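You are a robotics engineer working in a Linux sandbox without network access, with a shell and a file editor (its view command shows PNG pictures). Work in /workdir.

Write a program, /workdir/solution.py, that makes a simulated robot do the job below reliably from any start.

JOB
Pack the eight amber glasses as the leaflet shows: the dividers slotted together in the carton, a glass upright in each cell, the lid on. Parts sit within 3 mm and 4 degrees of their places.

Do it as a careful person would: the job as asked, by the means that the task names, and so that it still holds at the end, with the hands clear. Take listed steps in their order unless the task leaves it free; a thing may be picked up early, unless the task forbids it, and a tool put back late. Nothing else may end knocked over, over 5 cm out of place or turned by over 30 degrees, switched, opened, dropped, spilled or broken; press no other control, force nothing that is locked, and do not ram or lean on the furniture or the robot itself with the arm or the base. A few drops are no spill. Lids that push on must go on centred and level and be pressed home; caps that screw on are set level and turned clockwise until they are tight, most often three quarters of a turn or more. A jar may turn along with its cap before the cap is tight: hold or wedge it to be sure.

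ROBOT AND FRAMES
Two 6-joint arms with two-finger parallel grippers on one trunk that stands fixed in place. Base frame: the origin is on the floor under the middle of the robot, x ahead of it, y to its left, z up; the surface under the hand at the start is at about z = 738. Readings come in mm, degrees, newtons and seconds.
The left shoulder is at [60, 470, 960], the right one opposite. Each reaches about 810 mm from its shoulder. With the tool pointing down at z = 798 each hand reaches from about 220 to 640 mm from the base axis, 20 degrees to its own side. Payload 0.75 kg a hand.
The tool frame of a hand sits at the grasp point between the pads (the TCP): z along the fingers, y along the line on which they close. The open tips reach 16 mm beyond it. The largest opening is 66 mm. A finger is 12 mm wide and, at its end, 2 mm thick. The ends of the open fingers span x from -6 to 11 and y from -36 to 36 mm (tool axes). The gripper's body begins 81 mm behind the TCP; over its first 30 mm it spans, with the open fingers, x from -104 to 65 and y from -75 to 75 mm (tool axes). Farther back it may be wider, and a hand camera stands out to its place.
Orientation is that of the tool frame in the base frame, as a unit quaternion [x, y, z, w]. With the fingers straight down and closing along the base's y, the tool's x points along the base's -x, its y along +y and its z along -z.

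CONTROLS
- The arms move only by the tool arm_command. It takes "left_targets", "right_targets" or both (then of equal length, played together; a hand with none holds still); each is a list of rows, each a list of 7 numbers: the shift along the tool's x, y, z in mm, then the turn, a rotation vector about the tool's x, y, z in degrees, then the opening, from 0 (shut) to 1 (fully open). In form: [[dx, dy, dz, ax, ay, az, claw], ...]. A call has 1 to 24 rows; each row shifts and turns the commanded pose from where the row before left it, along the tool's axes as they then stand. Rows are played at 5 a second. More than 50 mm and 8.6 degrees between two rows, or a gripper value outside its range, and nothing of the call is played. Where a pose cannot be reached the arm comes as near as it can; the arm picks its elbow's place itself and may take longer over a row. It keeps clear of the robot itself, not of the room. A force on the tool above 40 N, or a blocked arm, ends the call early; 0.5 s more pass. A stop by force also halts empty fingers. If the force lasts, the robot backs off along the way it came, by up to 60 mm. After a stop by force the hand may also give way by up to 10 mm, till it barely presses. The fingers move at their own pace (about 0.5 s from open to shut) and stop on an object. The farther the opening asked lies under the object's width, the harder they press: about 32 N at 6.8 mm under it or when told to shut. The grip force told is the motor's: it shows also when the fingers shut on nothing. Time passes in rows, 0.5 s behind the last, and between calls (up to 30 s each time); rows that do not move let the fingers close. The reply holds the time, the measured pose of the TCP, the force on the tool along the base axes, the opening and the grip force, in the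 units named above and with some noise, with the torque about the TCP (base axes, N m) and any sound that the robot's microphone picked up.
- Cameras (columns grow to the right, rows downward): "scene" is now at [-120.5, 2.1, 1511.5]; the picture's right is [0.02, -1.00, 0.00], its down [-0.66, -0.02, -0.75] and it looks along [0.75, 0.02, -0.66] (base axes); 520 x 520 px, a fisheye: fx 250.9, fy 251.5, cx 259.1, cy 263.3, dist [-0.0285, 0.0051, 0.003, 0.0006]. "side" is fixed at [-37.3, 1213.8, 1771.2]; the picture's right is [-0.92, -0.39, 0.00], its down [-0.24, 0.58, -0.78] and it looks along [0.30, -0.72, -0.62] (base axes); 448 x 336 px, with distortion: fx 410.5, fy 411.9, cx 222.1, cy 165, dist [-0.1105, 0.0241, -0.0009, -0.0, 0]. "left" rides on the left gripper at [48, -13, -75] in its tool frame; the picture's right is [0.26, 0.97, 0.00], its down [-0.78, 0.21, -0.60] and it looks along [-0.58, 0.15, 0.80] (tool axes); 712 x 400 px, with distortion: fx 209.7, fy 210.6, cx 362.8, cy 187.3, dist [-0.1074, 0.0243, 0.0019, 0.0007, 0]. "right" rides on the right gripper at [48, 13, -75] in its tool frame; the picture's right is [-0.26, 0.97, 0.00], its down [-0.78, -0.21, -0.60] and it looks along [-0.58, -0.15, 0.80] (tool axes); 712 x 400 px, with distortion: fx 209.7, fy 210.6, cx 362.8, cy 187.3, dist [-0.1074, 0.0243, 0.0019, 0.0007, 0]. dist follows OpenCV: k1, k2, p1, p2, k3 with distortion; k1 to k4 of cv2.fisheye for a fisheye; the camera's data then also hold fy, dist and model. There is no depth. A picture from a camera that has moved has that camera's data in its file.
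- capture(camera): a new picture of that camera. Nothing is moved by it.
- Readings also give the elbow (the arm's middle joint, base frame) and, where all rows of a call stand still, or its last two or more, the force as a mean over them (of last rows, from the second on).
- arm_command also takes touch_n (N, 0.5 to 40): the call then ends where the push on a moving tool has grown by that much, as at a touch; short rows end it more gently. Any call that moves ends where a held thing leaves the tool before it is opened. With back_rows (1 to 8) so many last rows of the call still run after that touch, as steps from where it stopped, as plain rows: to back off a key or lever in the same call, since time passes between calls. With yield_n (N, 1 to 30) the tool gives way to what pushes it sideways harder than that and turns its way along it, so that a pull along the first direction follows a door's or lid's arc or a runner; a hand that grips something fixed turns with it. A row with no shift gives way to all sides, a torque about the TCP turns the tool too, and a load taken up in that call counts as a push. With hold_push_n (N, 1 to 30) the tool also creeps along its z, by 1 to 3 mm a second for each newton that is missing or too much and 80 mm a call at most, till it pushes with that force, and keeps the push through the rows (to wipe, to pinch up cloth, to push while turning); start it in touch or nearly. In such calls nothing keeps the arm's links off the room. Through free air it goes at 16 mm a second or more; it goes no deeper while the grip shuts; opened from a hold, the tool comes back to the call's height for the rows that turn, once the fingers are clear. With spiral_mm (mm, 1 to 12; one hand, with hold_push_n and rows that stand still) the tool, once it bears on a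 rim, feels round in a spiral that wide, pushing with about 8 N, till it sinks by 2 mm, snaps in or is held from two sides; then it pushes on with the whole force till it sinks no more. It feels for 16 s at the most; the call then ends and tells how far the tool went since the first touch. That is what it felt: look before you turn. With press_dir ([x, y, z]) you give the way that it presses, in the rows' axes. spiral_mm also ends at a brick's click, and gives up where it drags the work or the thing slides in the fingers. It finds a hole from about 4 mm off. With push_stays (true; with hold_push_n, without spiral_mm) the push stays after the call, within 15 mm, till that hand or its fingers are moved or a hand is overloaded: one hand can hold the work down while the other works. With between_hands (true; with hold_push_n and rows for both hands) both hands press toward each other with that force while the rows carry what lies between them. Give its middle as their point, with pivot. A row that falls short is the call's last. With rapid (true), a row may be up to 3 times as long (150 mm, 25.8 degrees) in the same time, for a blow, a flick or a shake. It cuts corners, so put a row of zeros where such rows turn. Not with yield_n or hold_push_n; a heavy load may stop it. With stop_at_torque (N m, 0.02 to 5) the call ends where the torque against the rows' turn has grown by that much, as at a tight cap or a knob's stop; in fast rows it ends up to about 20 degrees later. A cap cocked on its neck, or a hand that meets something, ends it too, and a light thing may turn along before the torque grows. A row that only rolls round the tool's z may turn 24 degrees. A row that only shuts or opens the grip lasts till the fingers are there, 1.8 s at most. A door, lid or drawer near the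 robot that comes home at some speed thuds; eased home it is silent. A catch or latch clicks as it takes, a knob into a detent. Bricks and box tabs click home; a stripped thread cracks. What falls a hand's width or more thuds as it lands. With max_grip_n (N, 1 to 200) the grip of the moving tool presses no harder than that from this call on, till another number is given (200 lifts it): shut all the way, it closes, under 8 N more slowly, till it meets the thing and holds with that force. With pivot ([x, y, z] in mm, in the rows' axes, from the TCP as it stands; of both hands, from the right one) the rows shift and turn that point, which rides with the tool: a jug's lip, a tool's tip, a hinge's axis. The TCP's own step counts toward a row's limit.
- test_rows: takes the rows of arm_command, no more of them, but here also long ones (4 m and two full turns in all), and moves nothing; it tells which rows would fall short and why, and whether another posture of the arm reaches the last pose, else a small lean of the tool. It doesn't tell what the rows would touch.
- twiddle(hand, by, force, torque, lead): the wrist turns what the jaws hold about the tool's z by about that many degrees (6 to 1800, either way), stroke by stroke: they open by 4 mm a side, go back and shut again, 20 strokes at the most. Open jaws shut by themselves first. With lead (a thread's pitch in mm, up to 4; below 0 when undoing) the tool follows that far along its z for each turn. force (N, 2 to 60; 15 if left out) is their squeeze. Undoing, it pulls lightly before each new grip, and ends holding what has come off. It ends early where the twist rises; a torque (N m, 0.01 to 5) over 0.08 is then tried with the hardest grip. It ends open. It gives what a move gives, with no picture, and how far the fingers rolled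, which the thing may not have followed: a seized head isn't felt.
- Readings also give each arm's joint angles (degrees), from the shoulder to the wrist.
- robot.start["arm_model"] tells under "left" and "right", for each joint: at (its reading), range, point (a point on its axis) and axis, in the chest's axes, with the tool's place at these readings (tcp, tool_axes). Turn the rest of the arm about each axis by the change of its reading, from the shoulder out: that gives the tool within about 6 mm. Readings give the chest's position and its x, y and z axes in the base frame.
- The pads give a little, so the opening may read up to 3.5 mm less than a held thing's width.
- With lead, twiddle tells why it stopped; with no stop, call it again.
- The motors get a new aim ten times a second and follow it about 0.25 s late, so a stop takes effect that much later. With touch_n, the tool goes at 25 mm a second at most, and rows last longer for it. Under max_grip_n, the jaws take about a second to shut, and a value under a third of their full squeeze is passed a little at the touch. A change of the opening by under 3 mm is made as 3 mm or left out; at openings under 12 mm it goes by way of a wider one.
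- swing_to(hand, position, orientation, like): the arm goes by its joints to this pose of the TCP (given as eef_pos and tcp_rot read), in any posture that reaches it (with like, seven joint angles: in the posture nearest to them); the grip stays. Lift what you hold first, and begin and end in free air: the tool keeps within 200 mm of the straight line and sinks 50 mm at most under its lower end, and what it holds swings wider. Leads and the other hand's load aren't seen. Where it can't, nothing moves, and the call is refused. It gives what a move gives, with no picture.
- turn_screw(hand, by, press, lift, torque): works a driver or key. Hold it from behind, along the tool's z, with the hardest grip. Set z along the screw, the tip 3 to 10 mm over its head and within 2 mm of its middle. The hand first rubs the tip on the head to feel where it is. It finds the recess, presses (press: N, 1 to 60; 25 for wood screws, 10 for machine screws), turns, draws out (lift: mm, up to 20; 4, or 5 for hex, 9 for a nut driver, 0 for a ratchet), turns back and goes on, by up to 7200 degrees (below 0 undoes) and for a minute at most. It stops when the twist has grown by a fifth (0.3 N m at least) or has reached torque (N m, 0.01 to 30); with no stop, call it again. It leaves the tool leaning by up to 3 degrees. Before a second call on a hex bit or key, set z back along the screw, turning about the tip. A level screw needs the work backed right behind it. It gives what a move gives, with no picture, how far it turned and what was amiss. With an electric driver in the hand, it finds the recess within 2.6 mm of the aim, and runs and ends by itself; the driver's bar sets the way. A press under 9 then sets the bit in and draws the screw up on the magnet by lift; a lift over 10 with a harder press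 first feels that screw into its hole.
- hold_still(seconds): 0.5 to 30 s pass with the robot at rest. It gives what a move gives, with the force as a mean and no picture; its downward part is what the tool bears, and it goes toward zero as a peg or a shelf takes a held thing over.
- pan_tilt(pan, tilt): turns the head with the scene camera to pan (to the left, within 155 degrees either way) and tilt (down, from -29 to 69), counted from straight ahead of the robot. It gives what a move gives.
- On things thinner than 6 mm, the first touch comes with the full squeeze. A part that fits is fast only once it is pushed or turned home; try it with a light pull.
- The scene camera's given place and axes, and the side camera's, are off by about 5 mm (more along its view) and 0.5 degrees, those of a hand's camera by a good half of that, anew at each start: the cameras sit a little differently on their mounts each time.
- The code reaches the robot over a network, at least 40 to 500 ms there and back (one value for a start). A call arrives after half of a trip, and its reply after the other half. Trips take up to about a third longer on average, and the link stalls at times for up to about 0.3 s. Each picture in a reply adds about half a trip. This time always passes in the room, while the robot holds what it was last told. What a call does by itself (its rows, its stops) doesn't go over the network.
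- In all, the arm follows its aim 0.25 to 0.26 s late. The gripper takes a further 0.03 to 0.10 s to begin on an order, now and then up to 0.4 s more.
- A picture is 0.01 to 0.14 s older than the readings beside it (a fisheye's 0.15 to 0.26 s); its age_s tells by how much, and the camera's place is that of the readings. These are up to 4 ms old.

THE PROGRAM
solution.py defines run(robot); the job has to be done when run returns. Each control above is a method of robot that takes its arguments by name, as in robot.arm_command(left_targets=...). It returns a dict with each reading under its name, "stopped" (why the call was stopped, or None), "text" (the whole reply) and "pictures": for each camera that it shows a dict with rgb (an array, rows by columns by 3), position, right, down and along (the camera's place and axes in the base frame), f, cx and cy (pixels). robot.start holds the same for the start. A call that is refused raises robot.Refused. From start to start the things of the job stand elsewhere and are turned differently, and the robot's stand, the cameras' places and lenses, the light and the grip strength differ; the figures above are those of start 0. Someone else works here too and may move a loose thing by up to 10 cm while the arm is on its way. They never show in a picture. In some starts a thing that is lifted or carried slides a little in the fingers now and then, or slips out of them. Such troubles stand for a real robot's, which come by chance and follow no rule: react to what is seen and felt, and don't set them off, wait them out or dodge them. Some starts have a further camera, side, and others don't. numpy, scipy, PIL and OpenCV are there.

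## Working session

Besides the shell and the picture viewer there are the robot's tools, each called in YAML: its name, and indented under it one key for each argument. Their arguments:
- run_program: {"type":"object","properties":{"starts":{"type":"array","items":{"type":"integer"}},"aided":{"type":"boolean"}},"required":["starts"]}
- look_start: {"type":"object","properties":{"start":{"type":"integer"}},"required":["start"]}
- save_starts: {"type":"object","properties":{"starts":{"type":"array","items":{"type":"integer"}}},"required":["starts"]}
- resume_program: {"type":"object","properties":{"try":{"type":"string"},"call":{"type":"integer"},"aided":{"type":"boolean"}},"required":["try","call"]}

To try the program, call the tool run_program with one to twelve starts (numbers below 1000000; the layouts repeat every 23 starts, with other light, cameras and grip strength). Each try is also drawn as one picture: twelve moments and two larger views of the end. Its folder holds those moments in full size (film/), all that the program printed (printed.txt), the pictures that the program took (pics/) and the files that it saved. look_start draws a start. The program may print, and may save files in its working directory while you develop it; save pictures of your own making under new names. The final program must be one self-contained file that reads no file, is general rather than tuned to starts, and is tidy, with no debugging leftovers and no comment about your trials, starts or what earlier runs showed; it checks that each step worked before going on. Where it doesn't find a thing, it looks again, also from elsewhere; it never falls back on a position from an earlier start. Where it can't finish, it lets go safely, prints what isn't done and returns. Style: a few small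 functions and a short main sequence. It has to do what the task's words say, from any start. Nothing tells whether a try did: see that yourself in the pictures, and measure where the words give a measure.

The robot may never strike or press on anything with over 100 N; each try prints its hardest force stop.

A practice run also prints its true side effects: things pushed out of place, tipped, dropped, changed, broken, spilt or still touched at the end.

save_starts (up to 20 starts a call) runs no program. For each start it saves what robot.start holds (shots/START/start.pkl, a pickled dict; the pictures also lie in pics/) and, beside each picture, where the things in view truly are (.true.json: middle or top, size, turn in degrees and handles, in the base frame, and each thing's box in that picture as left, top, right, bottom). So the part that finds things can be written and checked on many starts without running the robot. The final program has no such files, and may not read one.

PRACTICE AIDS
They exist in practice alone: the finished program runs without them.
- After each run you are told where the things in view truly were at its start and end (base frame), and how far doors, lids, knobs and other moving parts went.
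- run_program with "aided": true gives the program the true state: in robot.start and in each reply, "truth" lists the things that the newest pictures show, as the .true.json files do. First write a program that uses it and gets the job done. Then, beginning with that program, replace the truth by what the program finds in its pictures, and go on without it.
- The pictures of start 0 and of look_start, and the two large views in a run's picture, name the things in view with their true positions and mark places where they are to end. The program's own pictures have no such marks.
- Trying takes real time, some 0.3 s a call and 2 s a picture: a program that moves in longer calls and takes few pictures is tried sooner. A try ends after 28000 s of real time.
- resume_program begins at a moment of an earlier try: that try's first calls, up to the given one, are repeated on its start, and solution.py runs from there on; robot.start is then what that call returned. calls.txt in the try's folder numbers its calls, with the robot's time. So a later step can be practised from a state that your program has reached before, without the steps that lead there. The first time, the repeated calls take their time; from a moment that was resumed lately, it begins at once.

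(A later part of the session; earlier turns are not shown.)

```bash
cd /workdir && cat src/g_plan.py src/h_handle.py src/i_job.py
```

```text
# ---------------------------------------------------------------- planning

NEARLY = 25.0           # a part this near to a seat is taken to be meant for it

Handling = namedtuple("Handling", [
    "grips", "turns",               # the tool's poses on the part, and in how many turns about its axis they fit
    "width", "force",               # the opening that is read while it is held, and the squeeze
    "opening", "release",           # the openings for taking it from the table and for letting it go
    "stops", "play",                # the heights at which it is checked, and the error allowed at the top and below
    "press", "tolerance"])          # how far it is pressed at the end, and how far off it may then be seen
HANDLING = {
    CARTON: Handling([grasp([x, y, 44], tilt) for x in (-80, -40, 0) for y in (-60.6, 60.6) for tilt in (0, 15, 30)],
                     turns=2, width=3, force=32, opening=26, release=26,
                     stops=(), play=(3, 3), press=2, tolerance=3),
    LONG: Handling([grasp([-28, 0, 38], tilt) for tilt in range(0, 50, 5)],
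                   turns=2, width=3, force=32, opening=22, release=22,
                   stops=(62, 47, 12), play=(1.3, 1.5), press=1.5, tolerance=2.4),
    SHORT: Handling([grasp([-17, 0, 38], tilt) for tilt in range(0, 50, 5)],
                    turns=2, width=3, force=32, opening=22, release=22,
                    stops=(61, 47, 16), play=(1, 9), press=2, tolerance=2.7),
    GLASS: Handling([grasp([0, 0, 65], tilt) for tilt in (0, 10, 20, 28, 36, 44, 50, 55)]
                    + [grasp([-4, 0, 70], tilt) for tilt in (55, 58, 61, 64)],
                    turns=36, width=41, force=20, opening=66, release=52,
                    stops=(64, 12), play=(2.5, 1), press=1.5, tolerance=2.0),
    LID: Handling([grasp([0, 0, 77], tilt) for tilt in range(0, 50, 5)],
                  turns=2, width=15, force=32, opening=50, release=50,
                  stops=(41, 20), play=(1.2, 9), press=8, tolerance=2.4),
}
LYING_GLASS = HANDLING[GLASS]._replace(
    grips=[grasp([0, 0, 48], tilt) @ flat(0, 0, roll) for tilt in range(29, 150, 5) for roll in (0, np.pi)],
    width=40, opening=56, force=26)


class Carry(namedtuple("Carry", "cost arm thing how grip base seat")):
    """An arm takes a thing by a grip and brings it to a seat on a base."""

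    def goal(self, height):
        return raised(self.base.pose() @ self.seat @ inv(self.thing.local()), height)

    def offset(self):
        """How the thing is shifted and turned from its seat, in the axes of the base."""
        return pose(-self.seat[:3, 3]) @ self.thing.seen_from(self.base) @ pose(R=self.seat[:3, :3].T)

    def settle(self, height, within):
        self.arm.settle(self.goal(height), self.thing.local()[:3, 3], within)


def slant(grip):
    return np.pi - lean(grip)


def lying(thing):
    return thing.shape is GLASS and lean(thing.pose()) > 45 * DEG


def effort(bench, arm, T, opening, obstacles):
    """How awkward a tool pose is; infinite if it is out of reach or touches something."""
    if arm.margin(T) < -1 or arm.margin(bench.aloft(T)) < -1:
        return np.inf
    gap = arm.clearance(T, opening, obstacles, bench.table.pose()[2, 3])
    q, margin = backward(pose(-arm.shoulder) @ T), min(arm.margin(T), arm.margin(bench.aloft(T)))
    strain = 1 / (1 + 2.5 * margin) if margin > 0 else 1 - 8 * margin
    return 8 / min(gap, 25) + strain + 0.1 * (q[3] ** 2 + q[5] ** 2) + 3 * T[2, 1] ** 2 if gap > 1.5 else np.inf


def plan_carries(bench, thing, base, seats):
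    """The easiest carry of a thing to each seat that it can be brought to. If it is nearly there it isn't turned."""
    how, obstacles = LYING_GLASS if lying(thing) else HANDLING[thing.shape], bench.obstacles(thing)
    step = 2 * np.pi / how.turns

    def easiest(arm, grip, T, opening, turns=step * np.arange(how.turns)):
        best = min((effort(bench, arm, T @ flat(0, 0, turn) @ grip, opening, obstacles), turn) for turn in turns)
        return [best] if best[0] < np.inf else []

    def ends(arm, grip, first, T):
        offset = inv(T) @ thing.pose()
        if norm(offset[:3, 3]) > NEARLY or lying(thing):
            return easiest(arm, grip, T, how.release)
        return easiest(arm, grip, T, how.release, [first + step * round(bearing(offset[:, 0]) / step)])

    holds = [(arm, inv(thing.local()), 0, 0) for arm in bench.arms if bench.load(arm) is thing] or [
        (arm, grip, *start) for arm in bench.arms for grip in how.grips
        for start in easiest(arm, grip, thing.pose(), how.opening)]
    for seat in seats:
        carries = [Carry(a + b + 2 * slant(grip) ** 2, arm, thing, how, flat(0, 0, first) @ grip,
                         base, seat @ flat(0, 0, second - first))
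                   for arm, grip, a, first in holds for b, second in ends(arm, grip, first, base.pose() @ seat)]
        if carries:
            yield min(carries, key=lambda carry: carry.cost)


def plan_set_down(bench, things, keep_free=np.zeros((0, 3))):
    """Carries to a free spot of the table that is easy to reach: upright if that can be done, else laid handily."""
    def remoteness(T):
        return norm(T[:2, 3] - [350, 170]) / 150

    spots = sorted(map(pose, grid(range(280, 640, 35), range(-560, 300, 35))), key=remoteness)
    for thing in things:
        taken = np.vstack([bench.obstacles(thing), keep_free])[:, :2]
        room = norm(thing.shape.vertices[:, :2], axis=1).max() + 40 + 25 * lying(thing)
        upright = [T for T in spots if norm(taken - T[:2, 3], axis=1).min() > room
                   and (lying(thing) or norm((T - thing.pose())[:2, 3]) > 40)]
        handy = [T @ flat(0, 0, yaw * DEG) @ ON_ITS_SIDE for T in upright for yaw in (0, 60, -60)
                 if lying(thing) and any(norm((T[:3, 3] - arm.shoulder)[:2]) < 460 for arm in bench.arms)]
        for seats in (upright, handy):
            carries = itertools.islice(plan_carries(bench, thing, bench.table, seats), 30)
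            yield from sorted(carries, key=lambda carry: carry.cost + remoteness(carry.seat))


def best_carton_place(bench):
    """Where both arms can work in the carton with the least ado, and the glasses that stand there."""
    right, left = (arm.shoulder[:2] for arm in bench.arms)
    fixed = np.vstack([apply(thing.pose(), thing.shape.points[::6]) for thing in bench.things[1:7]])
    fixed, glasses = fixed * [1, 1, 0], [glass.pose()[:3, 3] * [1, 1, 0] for glass in bench.glasses]

    def gaps(T, points):
        return norm(np.maximum(np.abs(apply(inv(T), points)[:, :2]) - CARTON.vertices.max(0)[:2], 0), axis=1)

    def strain(T):
        return (max(0, norm(T[:2, 3] - right) - 480) / 45) ** 2 + (max(0, norm(T[:2, 3] - left) - 560) / 110) ** 2

    options = [] if bench.in_hand() else [(strain(bench.carton.pose()) - 2, None, [])]
    for x, y, yaw in itertools.product(range(300, 480, 15), range(-180, 60, 15), range(0, 180, 15)):
        T = flat(x, y, yaw * DEG)
        if apply(T, CARTON.vertices)[:, 0].min() > 240 and gaps(T, fixed).min() > 35:
            in_the_way = list(itertools.compress(bench.glasses, gaps(T, glasses) < 48))
            options.append((strain(T) + 0.8 * len(in_the_way), T, in_the_way))
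    return min(options, key=lambda option: option[0])[1:]


def watching_pose(bench, arm, carry):
    """Where the free hand's camera sees a part over its seat from the side, clear of the other arm."""
    target, options = carry.base.pose() @ carry.seat, []
    busy = apply(bench.aloft(carry.goal(0)), [[0, 0, -90], [0, 0, -HAND]])
    for swing, tilt in itertools.product((0, -18, 18, -36, 36, -54, 54), (45, 40, 35, 30, 20)):
        T = flat(*target[:2, 3], bearing(target[:3, 3] - arm.shoulder) + swing * DEG) @ grasp([-205, 0, 0], tilt)
        T = bench.aloft(T)
        room = min(290, norm(busy - apply(T, [0, 0, -60]), axis=1).min())
        facing = abs(target[:3, 1] @ T[:3, 2]) / np.sin(tilt * DEG) if carry.thing in bench.dividers else 0
        behind = max(0, PLATFORM.vertices[:, 0].max() - (T @ arm.camera.local())[0, 3])
        wrist = apply(T, [0, 0, -HAND]) - arm.shoulder
        if arm.margin(T) > 0 and wrist[1] * arm.sign > -30:
            options.append((room / 50 + min(facing, 0.7) * 2 + tilt / 40 - abs(swing) / 100 - behind / 120, T))
    if not options:
        raise Trouble("the other hand cannot watch the carton")
    return max(options, key=lambda option: option[0])[1]
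# ---------------------------------------------------------------- handling


def take(bench, carry):
    arm, thing, how = carry.arm, carry.thing, carry.how
    arm.opening = FULL_OPENING
    overviews = [bench.aloft(thing.pose() @ carry.grip @ pose([0, 0, -back])) for back in (130, 70, 0)]
    bench.travel(arm, next((T for T in overviews if arm.margin(T) > 0), overviews[-1]))
    thing.loosen(sliding(thing, 1))
    bench.look([arm], thing, thing.parent)
    arm.opening = how.release if thing.parent is bench.carton else how.opening
    arm.move(bench.aloft(thing.pose() @ carry.grip, 125), raised(thing.pose() @ carry.grip, 30), step=20)
    bench.look([arm], thing, thing.parent)
    arm.settle(thing.pose() @ carry.grip, PAD, 1.3)
    log("at", six(inv(carry.grip) @ arm.tool.seen_from(thing)))  #DEV
    arm.grip(0, max_grip_n=how.force)
    log("grip", arm.width)  #DEV
    if not arm.holds(how.width):
        arm.grip(how.release)
        bench.report({thing} & set(bench.table.contents()))
        raise Trouble("the fingers missed a part")
    disturb(bench, thing.parent)
    held, pinched = thing.seen_from(arm.tool), apply(carry.grip, PAD)
    thing.attach(arm.tool, spread(0.2, 0.2, pose(pinched)), pose([0, -apply(held, pinched)[1], 0]) @ held)
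    thing.loosen(sliding(thing, 1.2))


def disturb(bench, base):
    """Allows for the slight shifts of a rack or carton, and of the dividers in it, that a touch causes."""
    if base is not bench.table:
        base.loosen(sliding(base, 0.6))
        for divider in set(base.contents()) & set(bench.dividers):
            divider.loosen(sliding(divider, 1))


def check_load(bench, carry, eyes):
    """Measures a held part and what it goes into. On the table it may be set down unseen."""
    if not carry.arm.holds(carry.how.width):
        raise Trouble("a part slipped from the fingers")
    carry.thing.loosen(sliding(carry.thing, 0.8))
    if carry.base is bench.carton:
        bench.look(eyes, carry.thing, bench.carton, *bench.dividers[:carry.thing.shape is SHORT])
    else:
        bench.measure([carry.arm.look()], [carry.thing])
    log("offset", six(carry.offset()))  #DEV


def line_up(bench, carry, eyes, height):
    play = carry.how.play[0]
    for _ in range(4):
        carry.settle(height, 0.8 * play)
        check_load(bench, carry, eyes)
        if norm(carry.offset()[:2, 3]) < play and lean(carry.offset()) < 1.5 * DEG:
            break


def feed_in(bench, carry, eyes):
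    """Lowers a part into the carton stop by stop; false if it catches on the way."""
    above, *stops = carry.how.stops
    line_up(bench, carry, eyes, above)
    for height in stops:
        carry.arm.move(carry.goal(height), step=2 if carry.thing.shape is SHORT else 5, free=False)
        disturb(bench, carry.base)
        check_load(bench, carry, eyes)
        if carry.offset()[2, 3] > height + 3 or lean(carry.offset()) > 3 * DEG:
            carry.arm.move(raised(carry.arm.tool.pose(), above - height), step=4, free=False)
            return False
    return True


def release(bench, carry):
    arm, thing, how = carry.arm, carry.thing, carry.how
    carry.settle(2.5, how.play[1] if carry.base is bench.carton else 3)
    arm.move(carry.goal(-how.press), step=2, free=False)
    log("down", six(carry.offset()))  #DEV
    offset, level = untwist(inv(carry.seat) @ thing.seen_from(carry.base)), np.array([1, 1, 0, 0, 0, 1])
    doubt = np.abs(offset) * (1 - level) * (carry.base is bench.carton and offset[2] > 2)
    room = 1 if thing.shape in (SHORT, LID) else np.inf
    thing.attach(carry.base, spread(0.3, 0.2) + np.diag(doubt), carry.seat @ twist(offset.clip(-room, room) * level))
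    thing.loosen(sliding(thing, 2))
    disturb(bench, carry.base)
    if thing.shape is LONG:
        arm.grip(8)
    arm.grip(how.release)
    arm.move(raised(arm.tool.pose(), 24), step=5)
    arm.opening = FULL_OPENING
    arm.move(bench.aloft(arm.tool.pose(), 140))


def put(bench, carry):
    """Carries a held part to its seat, or only sets it right if it is nearly there."""
    arm, eyes = carry.arm, [carry.arm]
    shift, turn = untwist(carry.offset()).reshape(2, 3)
    far = norm(shift) > 12 or shift[2] > 2.2 or norm(turn) > 15 * DEG
    if far:
        arm.move(raised(arm.tool.pose(), 24), step=8, free=False)
        bench.travel(arm, bench.aloft(carry.goal(0)))
    if carry.base is bench.carton:
        helper = next(other for other in bench.arms if other is not arm)
        bench.travel(helper, watching_pose(bench, helper, carry))
        eyes.append(helper)
    check_load(bench, carry, eyes)
    if carry.base is bench.table:
        arm.move(carry.goal(15), step=15)
        check_load(bench, carry, eyes)
    elif far and not any(feed_in(bench, carry, eyes) for _ in range(4)):
        raise Trouble("a part keeps catching on its way in")
    release(bench, carry)
    bench.look(eyes, carry.thing)
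    log("END", six(carry.offset()), truth(bench, carry))  #DEV


def move_part(bench, carries):
    """Does the first of these carries."""
    carry = next(iter(carries), None)
    if carry is None:
        raise Trouble("no arm can reach a part or its place")
    log("== CARRY", name(carry.thing), carry.arm.side, f"cost {carry.cost:.1f} slant {slant(carry.grip) / DEG:.0f}", carry.thing.pose()[:2, 3], (carry.base.pose() @ carry.seat)[:2, 3])  #DEV
    for arm in bench.arms:
        if arm is not carry.arm:
            bench.park(arm)
    if not bench.load(carry.arm):
        take(bench, carry)
    put(bench, carry)


def note_fall(bench, thing):
    """A part that has left the fingers lies in the carton if it was above that, else it has to be searched for."""
    above = thing.seen_from(bench.carton)
    thing.attach(bench.table, spread(0, 0))
    thing.lost = True
    if thing is not bench.carton and np.all(np.abs(above[:2, 3]) < [105, 45]):
        thing.attach(bench.carton, spread(5, 3), flat(*above[:2, 3], bearing(above[:, 0]), FLOOR))


def recover(bench):
    """Brings both hands clear; what one still holds stays in it."""
    for arm in bench.arms:
        load = bench.load(arm)
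        if load and not arm.holds(HANDLING[load.shape].width):
            note_fall(bench, load)
            with suppress(Trouble):
                arm.grip(HANDLING[load.shape].release)
        arm.move(bench.aloft(arm.tool.pose()), step=8)
    for arm in bench.arms:
        if not bench.load(arm):
            bench.park(arm)
# ---------------------------------------------------------------- the job

LONG_SEAT, LID_SEAT = flat(0, 0, z=FLOOR), flat(0, 0, z=27.3)
SHORT_SEATS = [flat(x, 0, 90 * DEG, FLOOR) for x in (0, PITCH, -PITCH)]


def miss(bench, thing, seat):
    """How far a thing is from a seat in the carton, with each degree counted as 0.75 mm."""
    if thing.lost or thing.parent is not bench.carton:
        return np.inf
    offset = inv(seat) @ thing.local()
    turn = 0 if thing.shape is GLASS else abs(wrap(bearing(offset[:, 0]), np.pi))
    return max(norm(apply(offset, thing.shape.middle) - thing.shape.middle), 0.75 * max(lean(offset), turn) / DEG)


def cells(bench):
    """The glasses' seats, row by row, those farthest from the left arm first."""
    x, y, _ = np.where(apply(inv(bench.carton.pose()), bench.arms[1].shoulder) > 0, PITCH, -PITCH)
    return [flat(x * column, y * row, z=FLOOR) for row in (-0.5, 0.5) for column in (-1.5, -0.5, 0.5, 1.5)]


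def inspect(bench):
    """Lets each hand's camera measure the carton and what is in it from two sides."""
    wanted = [bench.carton] + ([bench.lid] if bench.lid in bench.carton.contents() else bench.carton.contents())
    missing = set(wanted)
    for thing in wanted[1:]:
        thing.loosen(sliding(thing, 1.5))
    for arm in bench.arms:
        for other in bench.arms:
            bench.park(other)
        for swing in (-20, 20):
            bench.travel(arm, bench.lookout(arm, bench.carton.pose()[:3, 3], swing))
            missing &= bench.measure([arm.look()], wanted)
    bench.report(missing)
    log("INSPECT", report(bench))  #DEV


def survey(bench):
    if not bench.complete():
        raise Trouble("not all parts are in sight")
    inspect(bench)
    return True


def bring_carton(bench):
    """Moves the carton to where both arms reach into it; true if it stands there already."""
    place, in_the_way = best_carton_place(bench)
    if bench.in_hand():
        in_the_way = [thing for thing in bench.in_hand() if thing is not bench.carton]
    if in_the_way:
        footprint = apply(place, grid(range(-140, 141, 20), range(-80, 81, 20)))
        move_part(bench, plan_set_down(bench, in_the_way, footprint))
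    elif place is not None:
        move_part(bench, plan_carries(bench, bench.carton, bench.table, [place]))
    return place is None


def fill(bench, things, seat):
    """Brings one of the things to a seat in the carton."""
    if not things:
        raise Trouble("a part is not in sight")
    standing = [thing for thing in things if not lying(thing)]
    carries = [carry for thing in standing for carry in plan_carries(bench, thing, bench.carton, [seat])]
    carries.sort(key=lambda carry: carry.cost - 4 * slant(carry.grip) ** 2)     # far ones first, while there is room
    if things[0].shape is GLASS:
        carries = [carry for carry in carries if slant(carry.grip) < 52 * DEG] or plan_set_down(bench, things)
    move_part(bench, carries)


def pack(bench, things, seats):
    """Fills the first seat that lacks its thing, or sets that right; true once all are seen to sit well."""
    def open_seats():
        return [seat for seat in seats if all(miss(bench, t, seat) > HANDLING[t.shape].tolerance for t in things)]

    for seat in open_seats()[:1]:
        spare = [t for t in things if t.known() and all(miss(bench, t, other) > NEARLY for other in seats)]
        fill(bench, bench.in_hand() or [t for t in things if miss(bench, t, seat) <= NEARLY]
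             or [t for t in spare if t.parent is bench.carton] or spare, seat)
    if not open_seats():
        inspect(bench)
    return not open_seats()


def see_through(bench, step):
    """Repeats a step, with a fresh look each time, until it reports that it is done."""
    troubles = 0
    for _ in range(22):
        try:
            if troubles or not bench.complete():
                recover(bench)
            bench.review()
            if step(bench):
                return
            troubles = 0
        except (Trouble, bench.robot.Refused) as trouble:
            log("TROUBLE", trouble)  #DEV
            troubles += 1
            if troubles == 5:
                raise Trouble(trouble) from None
            print(f"Trying again: {trouble}.")
    raise Trouble("a part does not stay in its place")


def withdraw(bench):
    """Sets down whatever is still held, and takes the hands away."""
    for _ in range(3):
        with suppress(Trouble, bench.robot.Refused):
            for arm in filter(bench.load, bench.arms):
                if bench.load(arm).seen_from(bench.table)[2, 3] < 20:
                    arm.grip(FULL_OPENING)
            recover(bench)
            if bench.in_hand():
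                move_part(bench, plan_set_down(bench, bench.in_hand()))


STEPS = {
    "finding the parts": survey,
    "bringing the carton within reach": bring_carton,
    "the long divider": lambda bench: pack(bench, bench.dividers[:1], [LONG_SEAT]),
    "the short dividers": lambda bench: pack(bench, bench.dividers[1:], SHORT_SEATS),
    "the glasses": lambda bench: pack(bench, bench.glasses, cells(bench)),
    "the lid": lambda bench: pack(bench, [bench.lid], [LID_SEAT]),
}


def run(robot):
    bench, to_do = Bench(robot), list(STEPS)
    try:
        while to_do:
            see_through(bench, STEPS[to_do[0]])
            to_do.pop(0)
    except Trouble as trouble:
        print(f"Stopping: {trouble}.")
    withdraw(bench)
    print(f"Not done: {', '.join(to_do)}." if to_do else "The glasses are packed.")
    log("FINISHED", to_do)  #DEV
```

```bash
cd /workdir && export OPENBLAS_NUM_THREADS=1 && python3 t34.py 027 2>&1 | tail -40; cat sm.sh; ./sm.sh 027 | cut -c1-200 | head -120
```

```text
238 max believed 1.5 true 1.8 | 239 max believed 1.9 true 2.1 | 240 max believed 1.8 true 2.2 | 241 max believed 1.8 true 2.1 | 243 max believed 1.8 true 1.6 | 244 max believed 1.3 true 1.8 | 245 max believed 1.8 true 2.8 | 246 max believed 1.6 true 1.6 | 247 max believed 1.2 true 2.0 | 248 max believed 1.6 true 2.1 | 249 max believed 1.1 true 3.8 | 
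116 settle [0.57 0.6 ] down [0.8  0.83] end [0.9  0.95] end-down [0.72 0.82] tilt [0.16 0.15] z -0.35603448275862065
true-believed [0.53 0.78] within run [0.48 0.7 ] true [0.83 1.12]
share END>1.8,2.2 [np.float64(0.17), np.float64(0.07)]
#!/bin/bash
# summary of a batch
for d in runs/$1*; do echo "${d: -3} carries $(grep -c CARRY $d/log.txt) $(tail -n 3 $d/log.txt | grep -E 'FINISHED|Error|Trouble' | cut -c1-100)"; grep -E "TROUBLE|TEXT" $d/log.txt | cut -c1-130 | head -${2:-5}; done
238 carries 14 [495|183] FINISHED []
239 carries 14 [495|181] FINISHED []
240 carries 15 [505|183] FINISHED []
[21|8] TROUBLE a part is not where it should be
241 carries 27 [782|272] FINISHED []
[216|79] TROUBLE a part is not where it should be
242 carries 15 [518|176] FINISHED ['the glasses', 'the lid']
[269|92] TROUBLE a part is not where it should be
[498|172] TROUBLE no arm can reach a part or its place
[503|173] TROUBLE no arm can reach a part or its place
[506|174] TROUBLE no arm can reach a part or its place
[509|175] TROUBLE no arm can reach a part or its place
243 carries 14 [487|179] FINISHED []
244 carries 16 [579|211] FINISHED []
245 carries 15 [513|186] FINISHED []
[20|8] TROUBLE a part is not where it should be
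246 carries 18 [554|202] FINISHED []
[375|137] TEXT ['stopped in row 4 (left hand): the held thing left the tool; the commanded pose is now the measured one'] stopped 
[375|137] TROUBLE the left arm was stopped: stopped in row 4 (left hand): the held thing left the tool; the commanded pose is now 
[417|153] TROUBLE a part is not where it should be
247 carries 14 [489|181] FINISHED []
248 carries 15 [507|191] FINISHED []
249 carries 19 [606|218] FINISHED []
[493|181] TEXT ['stopped in row 5 (right hand): the held thing left the tool; the commanded pose is now the measured one'] stopped
[493|181] TROUBLE the right arm was stopped: stopped in row 5 (right hand): the held thing left the tool; the commanded pose is no
[540|198] TROUBLE a part is not where it should be
```

```bash
cd /workdir && cat t34.py t10.py dev.py; ls runs | tail -30
```

```text
"""Glass offsets: at 'down', at END, at last INSPECT vs truth."""
import sys,glob,re,numpy as np
np.set_printoptions(precision=2,suppress=True)
f=lambda s:np.array([float(x) for x in s.split()])
D=[];I=[]
for d in sorted(sum([glob.glob(f'runs/{a}*') for a in sys.argv[1:]],[])):
    L=open(d+'/log.txt').read().split('\n');cur=None;last=None
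    for l in L:
        if 'CARRY' in l: cur=l.split()[3];sl=int(re.search(r'slant (\d+)',l)[1]);side=l.split()[4]
        if '] down' in l: dn=f(re.search(r'down \[(.*?)\]',l)[1])
        if ' settle' in l: se=f(re.findall(r'\[([^\[|]*?)\]',l)[-1])
        if '] END' in l and cur=='glass' and 'INSPECT' and last and 's[' in last: D.append([*se[:2],*dn[:2],*f(re.search(r'END \[(.*?)\]',l)[1])[:2],sl,*dn[2:5]])
        if 'INSPECT' in l:
            last=l
    if last:
        r=[(f(a),f(b)) for a,b in re.findall(r'g\[(.*?)\]=\[(.*?)\]',last)]
        if len(r)==8:
            r=np.array(r);I.append(r);print(d[-3:],'max believed %.1f true %.1f'%tuple(np.linalg.norm(r,axis=2).max(0)),end=' | ')
D=np.array(D);I=np.array(I);print()
print(len(D),'settle',D[:,:2].std(0),'down',D[:,2:4].std(0),'end',D[:,4:6].std(0),'end-down',(D[:,4:6]-D[:,2:4]).std(0),'tilt',D[:,8:].std(0),'z',D[:,7].mean())
e=I[:,:,1]-I[:,:,0];print('true-believed',e.reshape(-1,2).std(0),'within run',(e-e.mean(1,keepdims=True)).reshape(-1,2).std(0),'true',I[:,:,1].reshape(-1,2).std(0))
print('share END>1.8,2.2',[(np.linalg.norm(D[:,4:6],axis=1)>t).mean().round(2) for t in(1.8,2.2)])
"""Plans all layouts from the truth."""
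from t4 import *
import os,json,builtins,core,dev
dev.S.core=core
for s in map(int,sys.argv[1:]) if sys.argv[1:] else range(23):
    r=R();r.pan_tilt=lambda **k:0;r.start=pickle.load(open(f'shots/{s}/start.pkl','rb'));b=Bench(r);T={}
    import glob
    for f in glob.glob(f'shots/{s}/pics/*.true.json'):
        d=json.load(open(f))
        for t in (d if isinstance(d,list) else d['things']): T[t['name'],tuple(t['centre'])]=t
    of=lambda n:[flat(*t['centre'][:2],t['yaw']*DEG) for t in T.values() if t['name']==n]
    z=spread(0,0);b.carton.attach(b.table,z,of('glassware carton')[0]);b.lid.attach(b.table,z,of('carton lid')[0]);b.rack.attach(b.table,z,of('long divider')[0]@flat(0,48))
    for g,P in zip(b.glasses,of('amber glass')): g.attach(b.table,z,P)
    o=[];t0=time.time()
    def mv(b,c):
        c=next(iter(c),None)
        if not c: raise Trouble('none')
        o.append(f"{name(c.thing)[0] if c.base is b.carton else name(c.thing)[0].upper()}{c.arm.side[0]}{slant(c.grip)/DEG:.0f}:{c.cost-2*slant(c.grip)**2:.1f}"+(f"({c.seat[0,3]:.0f},{c.seat[1,3]:.0f},{bearing(c.seat[:,0])/DEG:.0f})" if c.thing is b.carton else ''))
        if c.base is b.carton: c.thing.attach(c.arm.tool,z,inv(c.grip));watching_pose(b,[a for a in b.arms if a is not c.arm][0],c)
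        c.thing.attach(c.base,z,c.seat)
    core.move_part=mv;b.review=lambda:0;core.recover=core.inspect=lambda b:0;builtins.log=lambda *a:0;r.Refused=KeyError;b.table.anchor=pose([0,0,[t for t in T.values() if t['name']=='glassware carton'][0]['centre'][2]-30])
    try:
        S=list(STEPS.values())
        for st in S[1:4]: see_through(b,st)
        if os.environ.get('LY'):
            o.clear();[setattr(h,"lost",True) for h in b.glasses];rng=np.random.default_rng(s);g=b.glasses[0]
            for k in range(3):
                while True:
                    p=rng.uniform([260,-250],[740,430]);g.attach(b.table,z,flat(*p,rng.uniform(0,6.3))@(UPTURNED if rng.random()<.1 else ON_ITS_SIDE))
                    if GLASS.distance(apply(inv(g.pose()),b.obstacles(g))).min()>2: break
                a=min(b.arms,key=lambda a:norm(a.shoulder[:2]-p));o.append(f"| r{norm(a.shoulder[:2]-p):.0f} "+('up' if lean(g.pose())>3 else f"a{wrap(bearing(g.pose()[:,2])-bearing(p-a.shoulder[:2]))/DEG:.0f}"))
                try:
                    for i in range(4):
                        if lying(g): mv(b,plan_set_down(b,[g]))
                except Trouble: o.append('FAIL')
        else:
            for st in S[4:]: see_through(b,st)
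    except Trouble as e: o.append('FAIL')
    print(s,f'{time.time()-t0:.0f}s',*o)
"""Development wrapper: logs calls, saves overlays of every match."""
import copy,re,os,pickle,time,cv2,numpy as np,builtins
np.set_printoptions(precision=1,suppress=True,linewidth=200)
class S: pass
def log(*a):
    print(f'[{S.n}|{S.pic}]',re.sub(r'\[ ','[',re.sub(r' +',' ',re.sub(r'(?<![0-9])0\.(?=[0-9])','.',' '.join(map(str,a))))).replace('-0. ','0 ').replace('. ',' ').replace(' ]',']'),file=S.f);S.f.flush()
builtins.log=log
class Rec:
    def __init__(s,robot,core,out='.'):
        s.r=robot;s.start=robot.start;s.Refused=robot.Refused;s.calls=[];S.n=0;S.pic=0;S.f=open(out+'/log.txt','w');S.out=out;S.views=[];S.rec=s;S.core=core
        os.makedirs(out+'/dbg',exist_ok=True);s.truth=robot.start.get('truth')
        V=core.View
        if not hasattr(V,'m0'):
            V.m0=V.match;V.i0=V.__init__
            def init(v,*a):
                V.i0(v,*a);v.no=S.pic;v.tr={};S.views.append(v)
            def match(v,t,*a,**k):
                v.trace=None;r=v.last=V.m0(v,t,*a,**k)
                if v.trace is not None and (t not in v.tr or r[0]>v.tr[t][1]+.1): v.tr[t]=(v.trace,r[0],name(t))
                return r
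            V.__init__=init;V.match=match
            B=core.Bench;B.i0=B.__init__
            def binit(b,*a): B.i0(b,*a);S.bench=b
            B.__init__=binit
        S.snaps=open(out+'/snaps.pkl','wb');S.callf=open(out+'/calls.pkl','wb');pickle.dump(s.start,S.callf)
    def __getattr__(s,k):
        def f(**kw):
            S.n+=1
            if k!='capture': flush()
            try: r=getattr(s.r,k)(**kw)
            except s.Refused as e:
                pickle.dump((k,kw,str(e)),S.callf);log('REFUSED',k,e);raise
            if k=='capture': S.pic+=1
            if r.get('truth'): s.truth=r['truth']
            q=dict(r);q['pictures']={c:{**p,'rgb':cv2.imencode('.png',p['rgb'])[1]} for c,p in (r.get('pictures') or {}).items()}
            if k=='capture': pickle.dump((S.pic,S.n,kw['camera'],q,snapshot(S.bench)),S.snaps);S.snaps.flush()
            pickle.dump((k,kw,{**q,'pictures':{}}),S.callf);S.callf.flush()
            odd=[l for l in r['text'].split('\n') if not l.startswith(('t:','left_','right_','chest','head','stops so','right joints','left joints'))]
            if odd and k!='capture': log('TEXT',odd,r.get('stopped'))
            return r
        return f
    def close(s):
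        flush()
def name(t):
    for n in('CARTON','LID','GLASS','LONG','SHORT','BLOCK'):
        if t.shape is getattr(S.core,n): return n.lower()
    return 'finger'
builtins.name=name
def flush():
    for v in S.views:
        im=cv2.resize(v.lens['rgb'][...,::-1],None,fx=2,fy=2,interpolation=cv2.INTER_CUBIC);hand=im.shape[1]==1424
        if hand: im=cv2.rotate(im,cv2.ROTATE_180)
        for (px,h),su,nm in v.tr.values():
            P=(px+.5)*2
            if hand: P=np.array(im.shape[1::-1])-P
            for p,k in zip(P,h): im[int(p[1])-1:int(p[1])+1,int(p[0])-1:int(p[0])+1]=(0,255,0) if k>.25 else (255,0,255)
            cv2.putText(im,f'{su:.2f}'[1:],tuple(P.mean(0).astype(int)),0,.5,(255,255,0),1)
        cv2.imwrite(f'{S.out}/dbg/{v.no:03d}.jpg',im,[cv2.IMWRITE_JPEG_QUALITY,92])
    S.views=[]
def six(T):
    return (S.core.untwist(T)*[1,1,1,57.3,57.3,57.3]).round(1)
builtins.six=six

NAMES=dict(carton='glassware carton',lid='carton lid',long='long divider',short='short divider',glass='amber glass')
def truth(bench,carry):
    c=S.core;T=S.rec.truth or [];C=[t for t in T if t['name']=='glassware carton']
    L=[t for t in T if t['name']==NAMES[name(carry.thing)]]
    if not L or not C: return ''
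    B=c.flat(0,0,0,C[0]['centre'][2]-30)
    if carry.base is bench.carton:
        y=c.bearing(bench.carton.pose()[:,0]);B=c.flat(*C[0]['centre'][:2],y+c.wrap(C[0]['yaw']*c.DEG-y,np.pi),C[0]['centre'][2]-30)
    e=[(c.apply(c.inv(B@carry.seat),t['centre'])-carry.thing.shape.middle,t.get('tilt')) for t in L]
    return 'TRUE %s %s'%min(e,key=lambda e:np.linalg.norm(e[0]))
builtins.truth=truth

def snapshot(b):
    F=b.belief.frames
    return dict(x=b.belief.x.copy(),P=b.belief.P.astype(np.float32),frames=[(f.anchor,F.index(f.parent) if f.parent else None,f.lost) for f in F],
      arms=[(a.joints.read,a.command,a.opening,0,dict(aim=a.aim,trim=a.trim,slack=a.slack),a.camera.gains) for a in b.arms],head=b.head and b.head.gains)
def stream(path):
    with open(path,'rb') as f:
        while True:
            try: yield pickle.load(f)
            except EOFError: return
def picture(q,cam): return {**q['pictures'][cam],'rgb':cv2.imdecode(q['pictures'][cam]['rgb'],1)}
def restore(core,start,snap,robot=None):
    no,n,cam,q,s=snap
    class R: pass
    r=R();r.start=start;r.pan_tilt=lambda **k:0;b=core.Bench(r);b.robot=robot;S.core=core
    if s['head'] is not None:
        b.head=core.Camera(b.belief,None,start['pictures']['scene'],core.spread(1,1));b.head.gains=s['head']
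    F=b.belief.frames;F=F if len(F)==len(s['frames']) else [f for f in F if f is not b.platform];b.belief.x=s['x'].copy();b.belief.P=s['P'].astype(float)
    for a in b.arms:
        if 'left_width' in q: a.note(q)
    for f,(a,p,l) in zip(F,s['frames']): f.anchor,f.parent,f.lost=a,(None if p is None else F[p]),l
    for a,t in zip(b.arms,s['arms']): a.joints.read,a.command,a.opening,_,d,a.camera.gains=t;"trim" in d and a.__dict__.update(d)
    return b,core.View(picture(q,cam),b.head if cam=='scene' else b.arms[cam=='left'].camera) if b.head else None

def report(b):
    """Belief and truth of all that is in the carton."""
    c=S.core;T=S.rec.truth or [];C=[t for t in T if t['name']=='glassware carton'];o=[]
    if C: y=c.bearing(b.carton.pose()[:,0]);y+=c.wrap(C[0]['yaw']*c.DEG-y,np.pi);B=c.flat(*C[0]['centre'][:2],c.bearing(b.carton.pose()[:,0]),C[0]['centre'][2]-30)
    for t in b.carton.contents():
        m=c.apply(t.local(),t.shape.middle);g=t.shape is c.GLASS;s=np.round((m[:2]-30*g)/60)*60+30*g
        o.append(f"{name(t)[0]}{(m[:2]-s).round(1)}"+('' if g else f"{c.wrap(c.bearing(t.local()[:,0]),np.pi/2)/c.DEG:.1f}"))
        L=[(c.apply(c.inv(B),u['centre'])[:2]-s,u) for u in T if u['name']==NAMES[name(t)]] if C else []
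        if L: e,u=min(L,key=lambda e:np.linalg.norm(e[0]));o[-1]+=f"={e.round(1)}"+('' if g else f"{c.wrap(u['yaw']*c.DEG-y,np.pi/2)/c.DEG:.0f}")
    return ' '.join(o)
builtins.report=report
def replay(core,run,pics):
    """Benches and views (both hands' where taken together) of a logged run."""
    d='runs/'+run;st=next(stream(d+'/calls.pkl'));builtins.log=print;p=None;V=core.View
    if not hasattr(V,'m1'):
        V.m1=V.match
        def match(v,t): v.last=V.m1(v,t);return v.last
        V.match=match
    for sn in stream(d+'/snaps.pkl'):
        if sn[0] in pics:
            b,v=restore(core,st,sn);b.told=[];b.notes={};pair=p and p[1]==sn[1]-1 and 'scene' not in(p[2],sn[2])
            yield sn[0],b,([V(picture(p[3],p[2]),b.arms[p[2]=='left'].camera)] if pair else [])+[v]
        p=sn
        if sn[0]>=max(pics): return
024_start228
024_start229
024_start230
025_start207
025_start208
025_start210
025_start211
025_start213
025_start214
025_start216
025_start219
025_start231
025_start232
025_start233
025_start234
026_start235
026_start236
026_start237
027_start238
027_start239
027_start240
027_start241
027_start242
027_start243
027_start244
027_start245
027_start246
027_start247
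027_start248
027_start249
```

```bash
cd /workdir && for r in 245 249 248; do echo == $r; grep INSPECT runs/027_start$r/log.txt | tail -3 | cut -c1-500; done; grep -E "CARRY|END|INSPECT|TROUBLE" runs/027_start241/log.txt | cut -c1-330
```

```text
== 245
[216|79] INSPECT l[-.3 -.3].5=[.9 .5]1 s[.5 -.2].3=[.9 .5]1 s[1 .8].3=[.4 .8]1 s[.7 -.8]-.3=[1.3 .2]0
[465|171] INSPECT l[1.1 -.4].4=[1.4 -.4]1 s[.9 .2].3=[.9 .5]1 s[1.1 1].0=[.4 1]1 s[1 -.6]-.3=[1.3 0]0 g[-.3 -.4]=[-.2 -.8] g[.2 -.6]=[-.1 -.6] g[-1.7 .6]=[-2.5 .4] g[1.7 -.4]=[1.2 -.6] g[1.3 1.2]=[.5 1.6] g[.1 .9]=[-.2 .2] g[.5 -.8]=[.2 -.5] g[-.1 .6]=[-.3 .7]
[506|186] INSPECT l[1 -.7]-.2=[1.4 -.4]0 l[1.1 -.4].4=[1.4 -.4]1 s[.9 .2].3=[.9 .5]1 s[1.1 1].0=[.9 .2]1 s[1 -.6]-.3=[1.8 -1]0 g[-.4 -.4]=[-.3 -.9] g[.2 -.7]=[.4 -1.3] g[-1.7 .5]=[-1.1 -.1] g[1.7 -.4]=[2.6 -.9] g[1.3 1.2]=[1.9 1.1] g[.1 .9]=[.7 .6] g[.5 -.8]=[.2 -.4] g[-.1 .6]=[.1 -.1]
== 249
[484|178] INSPECT l[-.6 -.1].1=[-1 1.]-0 s[-1.1 .4].0=[-1 -.1]-0 s[-.3 .5].1=[0 2.1]-0 s[-.7 1.1].2=[0 1.]-0 g[-.2 .3]=[-1 1.] g[.1 .6]=[0 3.1] g[-.2 .2]=[0 1.] g[-1.1 .1]=[-1 -1.1] g[.1 -.1]=[-1 -0.] g[-.2 .3]=[-1 -1.1] g[0 -1.1]=[0 1.1] g[-.4 -.3]=[0 -0.]
[536|196] INSPECT l[1.1 -2.2].4=[1 -1.]0 l[-.6 -.1].1=[0 0.]0 s[-1.1 .4].0=[-1 -.5]0 s[-.4 .5].1=[0 1.5]0 s[-.7 1.1].2=[0 0.]0 g[-.2 .3]=[-.3 1.3] g[.1 .5]=[-.3 2.8] g[-.2 .2]=[.2 1.3] g[-1.1 .1]=[.3 -1.8] g[.1 -.1]=[-.3 -.3] g[-.2 .2]=[-1.2 -1.8] g[-.1 -1.1]=[.2 1.8] g[-.4 -.3]=[1.3 -1.2]
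[599|218] INSPECT l[0 -1.].2=[-1 1.]-0 l[-.6 -.1].1=[0 1.]-0 s[-1.1 .4].0=[-1 -.5]-0 s[-.4 .5].1=[0 2.5]-0 s[-.7 1.1].2=[0 1.]-0 g[-.2 .3]=[-.3 1.3] g[.1 .5]=[-.3 3.8] g[-.2 .2]=[1.2 1.3] g[-1.1 .1]=[.3 -1.8] g[.1 -.1]=[-.3 -.3] g[-.2 .2]=[-1.3 -.8] g[-.1 -1.1]=[.2 1.8] g[-.4 -.3]=[1.3 -.2]
== 248
[173|66] INSPECT l[.5 -.2].1=[0 0.]0 s[.3 .7].7=[1 1.4]1 s[.6 -.5].2=[.5 .2]0 s[.1 .1].7=[0 0.]1
[460|176] INSPECT l[.4 -.3].1=[0 0.]0 s[.7 -.1].8=[1 1.3]1 s[.5 -.4].1=[.5 .3]0 s[.3 -.5].8=[0 0.]1 g[.2 .3]=[0 .5] g[.4 -1.5]=[.8 -.8] g[-.1 -.5]=[-.5 .2] g[0 -1.3]=[0 -1.2] g[.1 -.8]=[-.1 -.4] g[.2 -.8]=[.5 -.2] g[0 -.6]=[-.3 .2] g[1.3 .8]=[1.8 2.1]
[500|191] INSPECT l[.4 -.4].0=[1 -.3]0 l[.2 -.4].1=[0 0.]0 s[.7 -.1].8=[.7 .3]1 s[.5 -.4].1=[.2 -.6]0 s[.3 -.5].8=[0 0.]1 g[.2 .3]=[-.3 -.4] g[.4 -1.6]=[.5 -1.8] g[-.1 -.6]=[-.8 -.7] g[-.1 -1.3]=[-.3 -2.1] g[.1 -.8]=[-.1 -.4] g[.2 -.9]=[.2 -1.2] g[0 -.6]=[.6 -.1] g[1.3 .7]=[1.5 1.1]
[15|5] INSPECT 
[16|6] == CARRY carton left cost 1.1 slant 15 [428.8 -42.8] [315 -60.]
[37|11] END [3.1 -.9 0 0 .1 .3] TRUE [4 -2 0.] 0
[39|13] == CARRY long right cost 1.3 slant 0 [578.7 -363.8] [317.9 -61.2]
[71|25] END [.8 -1.3 -.1 0 0 -.2] TRUE [-1 1 0.] 0
[82|29] INSPECT l[.8 -1.7]-.2=[1 -1.]0
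[83|30] == CARRY short right cost 2.5 slant 10 [583.8 -271.2] [315.3 -63.3]
[118|42] END [1.5 .7 -.1 .1 0 -.4] TRUE [0 1 0.] 0
[119|43] == CARRY short right cost 2.3 slant 10 [580.8 -304.1] [317 -123.6]
[154|55] END [1 1 -.1 0 0 -.3] TRUE [-1.1 -1 0] 0
[155|56] == CARRY short right cost 1.7 slant 10 [578.5 -336.2] [315.5 -2.4]
[199|72] END [-.4 -.9 -.3 0 0 0] TRUE [0 0 0.] 0
[211|76] INSPECT l[1.2 -.1]-.1=[0 -1.]0 s[-.8 -.9].1=[0 -.3]0 s[-.5 .4]-.1=[0 -.7]0 s[-.1 .5]-.2=[0 -1.]-0
[212|77] == CARRY glass left cost 2.6 slant 36 [617.4 298.6] [345.5 -151.6]
[216|79] TROUBLE a part is not where it should be
[224|82] == CARRY glass left cost 2.5 slant 36 [683.7 277.3] [346.1 -151.9]
[255|92] END [0 -1.3 -.2 0 0 -.1] TRUE [-.7 -.1 0] 0
[256|93] == CARRY glass left cost 1.7 slant 20 [535.1 132.4] [345.9 -91.9]
[287|103] END [-.9 -.3 -.1 0 0 .1] TRUE [.5 1.5 0] 0
[288|104] == CARRY glass right cost 1.3 slant 10 [577.6 -195.3] [345.2 -32.4]
[316|114] END [1.5 -1.4 -.1 .1 0 -.1] TRUE [-1.6 0 0] 0
[317|115] == CARRY glass right cost 1.8 slant 0 [343.5 -33.5] [344.9 -31.9]
[336|121] END [1.2 -2.5 0 .1 0 0] TRUE [-2.5 .4 0] 0
[337|122] == CARRY glass right cost 1.8 slant 0 [342.5 -33.3] [345 -32.]
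[356|128] END [2.4 -.6 0 0 0 -.3] TRUE [-1.3 -2.2 0] 0
[357|129] == CARRY glass right cost 1.8 slant 0 [344.5 -34.2] [345.1 -31.8]
[376|135] END [1.4 -2.1 0 .1 0 .1] TRUE [-1.9 -.9 0] 0
[377|136] == CARRY glass right cost 1.8 slant 0 [343.1 -33.1] [345.2 -31.8]
[399|142] END [1 -1.7 0 .1 0 .1] TRUE [-1.9 -.9 0] 0
[400|143] == CARRY glass right cost 1.8 slant 0 [343.2 -33] [344.9 -31.9]
[423|149] END [2 -1.2 0 .1 0 .3] TRUE [-1 -1.2 0] 0
[424|150] == CARRY glass right cost 1.8 slant 0 [343.8 -34] [345 -31.9]
[441|156] END [1.5 -1.5 0 .1 0 -.1] TRUE [-1.9 -.9 0] 0
[442|157] == CARRY glass right cost 1.8 slant 0 [343.7 -33.6] [345.2 -32]
[460|163] END [1.9 1 0 .1 0 0] TRUE [-.1 -1.6 0] 0
[461|164] == CARRY glass right cost 1.8 slant 0 [346.3 -33.8] [345.3 -31.9]
[483|170] END [1.6 -.9 0 .1 0 -.1] TRUE [-1.9 -.9 0] 0
[484|171] == CARRY glass right cost 2.8 slant 36 [607.1 -46.2] [344.4 28.2]
[514|181] END [.9 -2 -.2 0 0 .1] TRUE [-1.3 2.1 0] 0
[515|182] == CARRY glass right cost 1.9 slant 10 [342.6 27.1] [344.6 28.1]
[540|188] END [-1.5 -1.2 -.1 0 0 .1] TRUE [.6 2.8 0] 0
[541|189] == CARRY glass left cost 2.4 slant 28 [537 211.9] [286.9 -152.7]
[573|199] END [-.7 2.3 -.2 0 0 .2] TRUE [.4 2.4 0] 0
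[574|200] == CARRY glass right cost 1.9 slant 0 [289.4 -151.9] [287 -152.6]
[593|206] END [1.1 .2 -.1 .1 0 0] TRUE [1.5 -.1 0] 0
[594|207] == CARRY glass left cost 1.9 slant 0 [343.8 30.1] [345.1 28.5]
[612|213] END [-2.3 -1.1 -.1 0 0 .3] TRUE [1.9 2.2 0] 0
[613|214] == CARRY glass left cost 1.9 slant 0 [343.7 30.7] [344.8 28.4]
[635|220] END [.1 -.6 -.1 .1 0 .2] TRUE [0 1.5 0] 0
[636|221] == CARRY glass left cost 1.9 slant 20 [459.5 174.5] [286.7 -92.6]
[663|231] END [.5 -1.7 0 0 -.1 .3] TRUE [-1.6 -.2 0] 0
[664|232] == CARRY glass left cost 1.4 slant 0 [294.9 170.9] [285.8 -32.5]
[691|242] END [-1.3 -1.2 0 .1 0 .2] TRUE [-1.2 1.8 0] 0
[692|243] == CARRY glass left cost 1.4 slant 0 [338.2 297.8] [285.1 27.3]
[720|253] END [.8 -1.2 -.1 0 0 0] TRUE [-1.2 -.9 0] 0
[731|257] INSPECT l[-.6 .3].0=[0 0.]0 s[-.6 .2].1=[-1 -.2]0 s[-.2 -.5].1=[0 .2]0 s[.1 -1]-.1=[0 0.]-0 g[.4 -1.4]=[.4 -.3] g[.8 -1.3]=[.6 -1.8] g[-.4 0]=[-.6 -.4] g[-1.2 -1.3]=[-1.4 -1.6] g[1.4 -.9]=[1.4 -1.6] g[-.2 -.6]=[-.6 -1.7] g[1.1 .4]=[1.6 .7] g[.2 -1.5]=[.6 -1.4]
[732|258] == CARRY lid right cost 1.0 slant 0 [487 -573.1] [316.4 -62.2]
[764|268] END [-.2 1.2 -.1 .1 -.1 -.1] TRUE [1 -1 1.1] 0
[775|272] INSPECT l[-.7 1.1]-.1=[-1 1.]0 l[-.6 .2].0=[-1 0.]0 s[-.6 .2].0=[-1 -.1]0 s[-.2 -.5].1=[0 .1]0 s[.1 -1]-.1=[0 0.]0 g[.4 -1.4]=[-.5 -.4] g[.8 -1.3]=[.5 -1.6] g[-.4 0]=[-1.5 .6] g[-1.2 -1.3]=[-1.5 -1.5] g[1.4 -.9]=[.4 -.5] g[-.2 -.6]=[-.6 -.6] g[1.1 .3]=[1.6 .6] g[.2 -1.5]=[.5 -1.5]
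```

```bash
cd /workdir && ls runs/027_start249 runs/027_start249/film; cat bak/stub.py
```

```text
runs/027_start249:
calls.pkl
calls.txt
dbg
film
film.png
log.txt
pics
printed.txt
snaps.pkl
solution.py

runs/027_start249/film:
00_0s.png
01_49s.png
02_116s.png
03_177s.png
04_277s.png
05_486s.png
06_604s.png
07_738s.png
08_851s.png
09_977s.png
10_1208s.png
11_1280s.png
import sys,importlib,traceback; sys.path.insert(0,'/workdir')
def run(robot):
    for m in('core','dev','x1','x2','x3'): sys.modules.pop(m,None)
    import core,dev
    x=importlib.import_module(open('/workdir/which').read().strip())
    r=dev.Rec(robot,core)
    try: x.run(r)
    except Exception: print(traceback.format_exc()[-600:]);log(traceback.format_exc())
    r.close()
```

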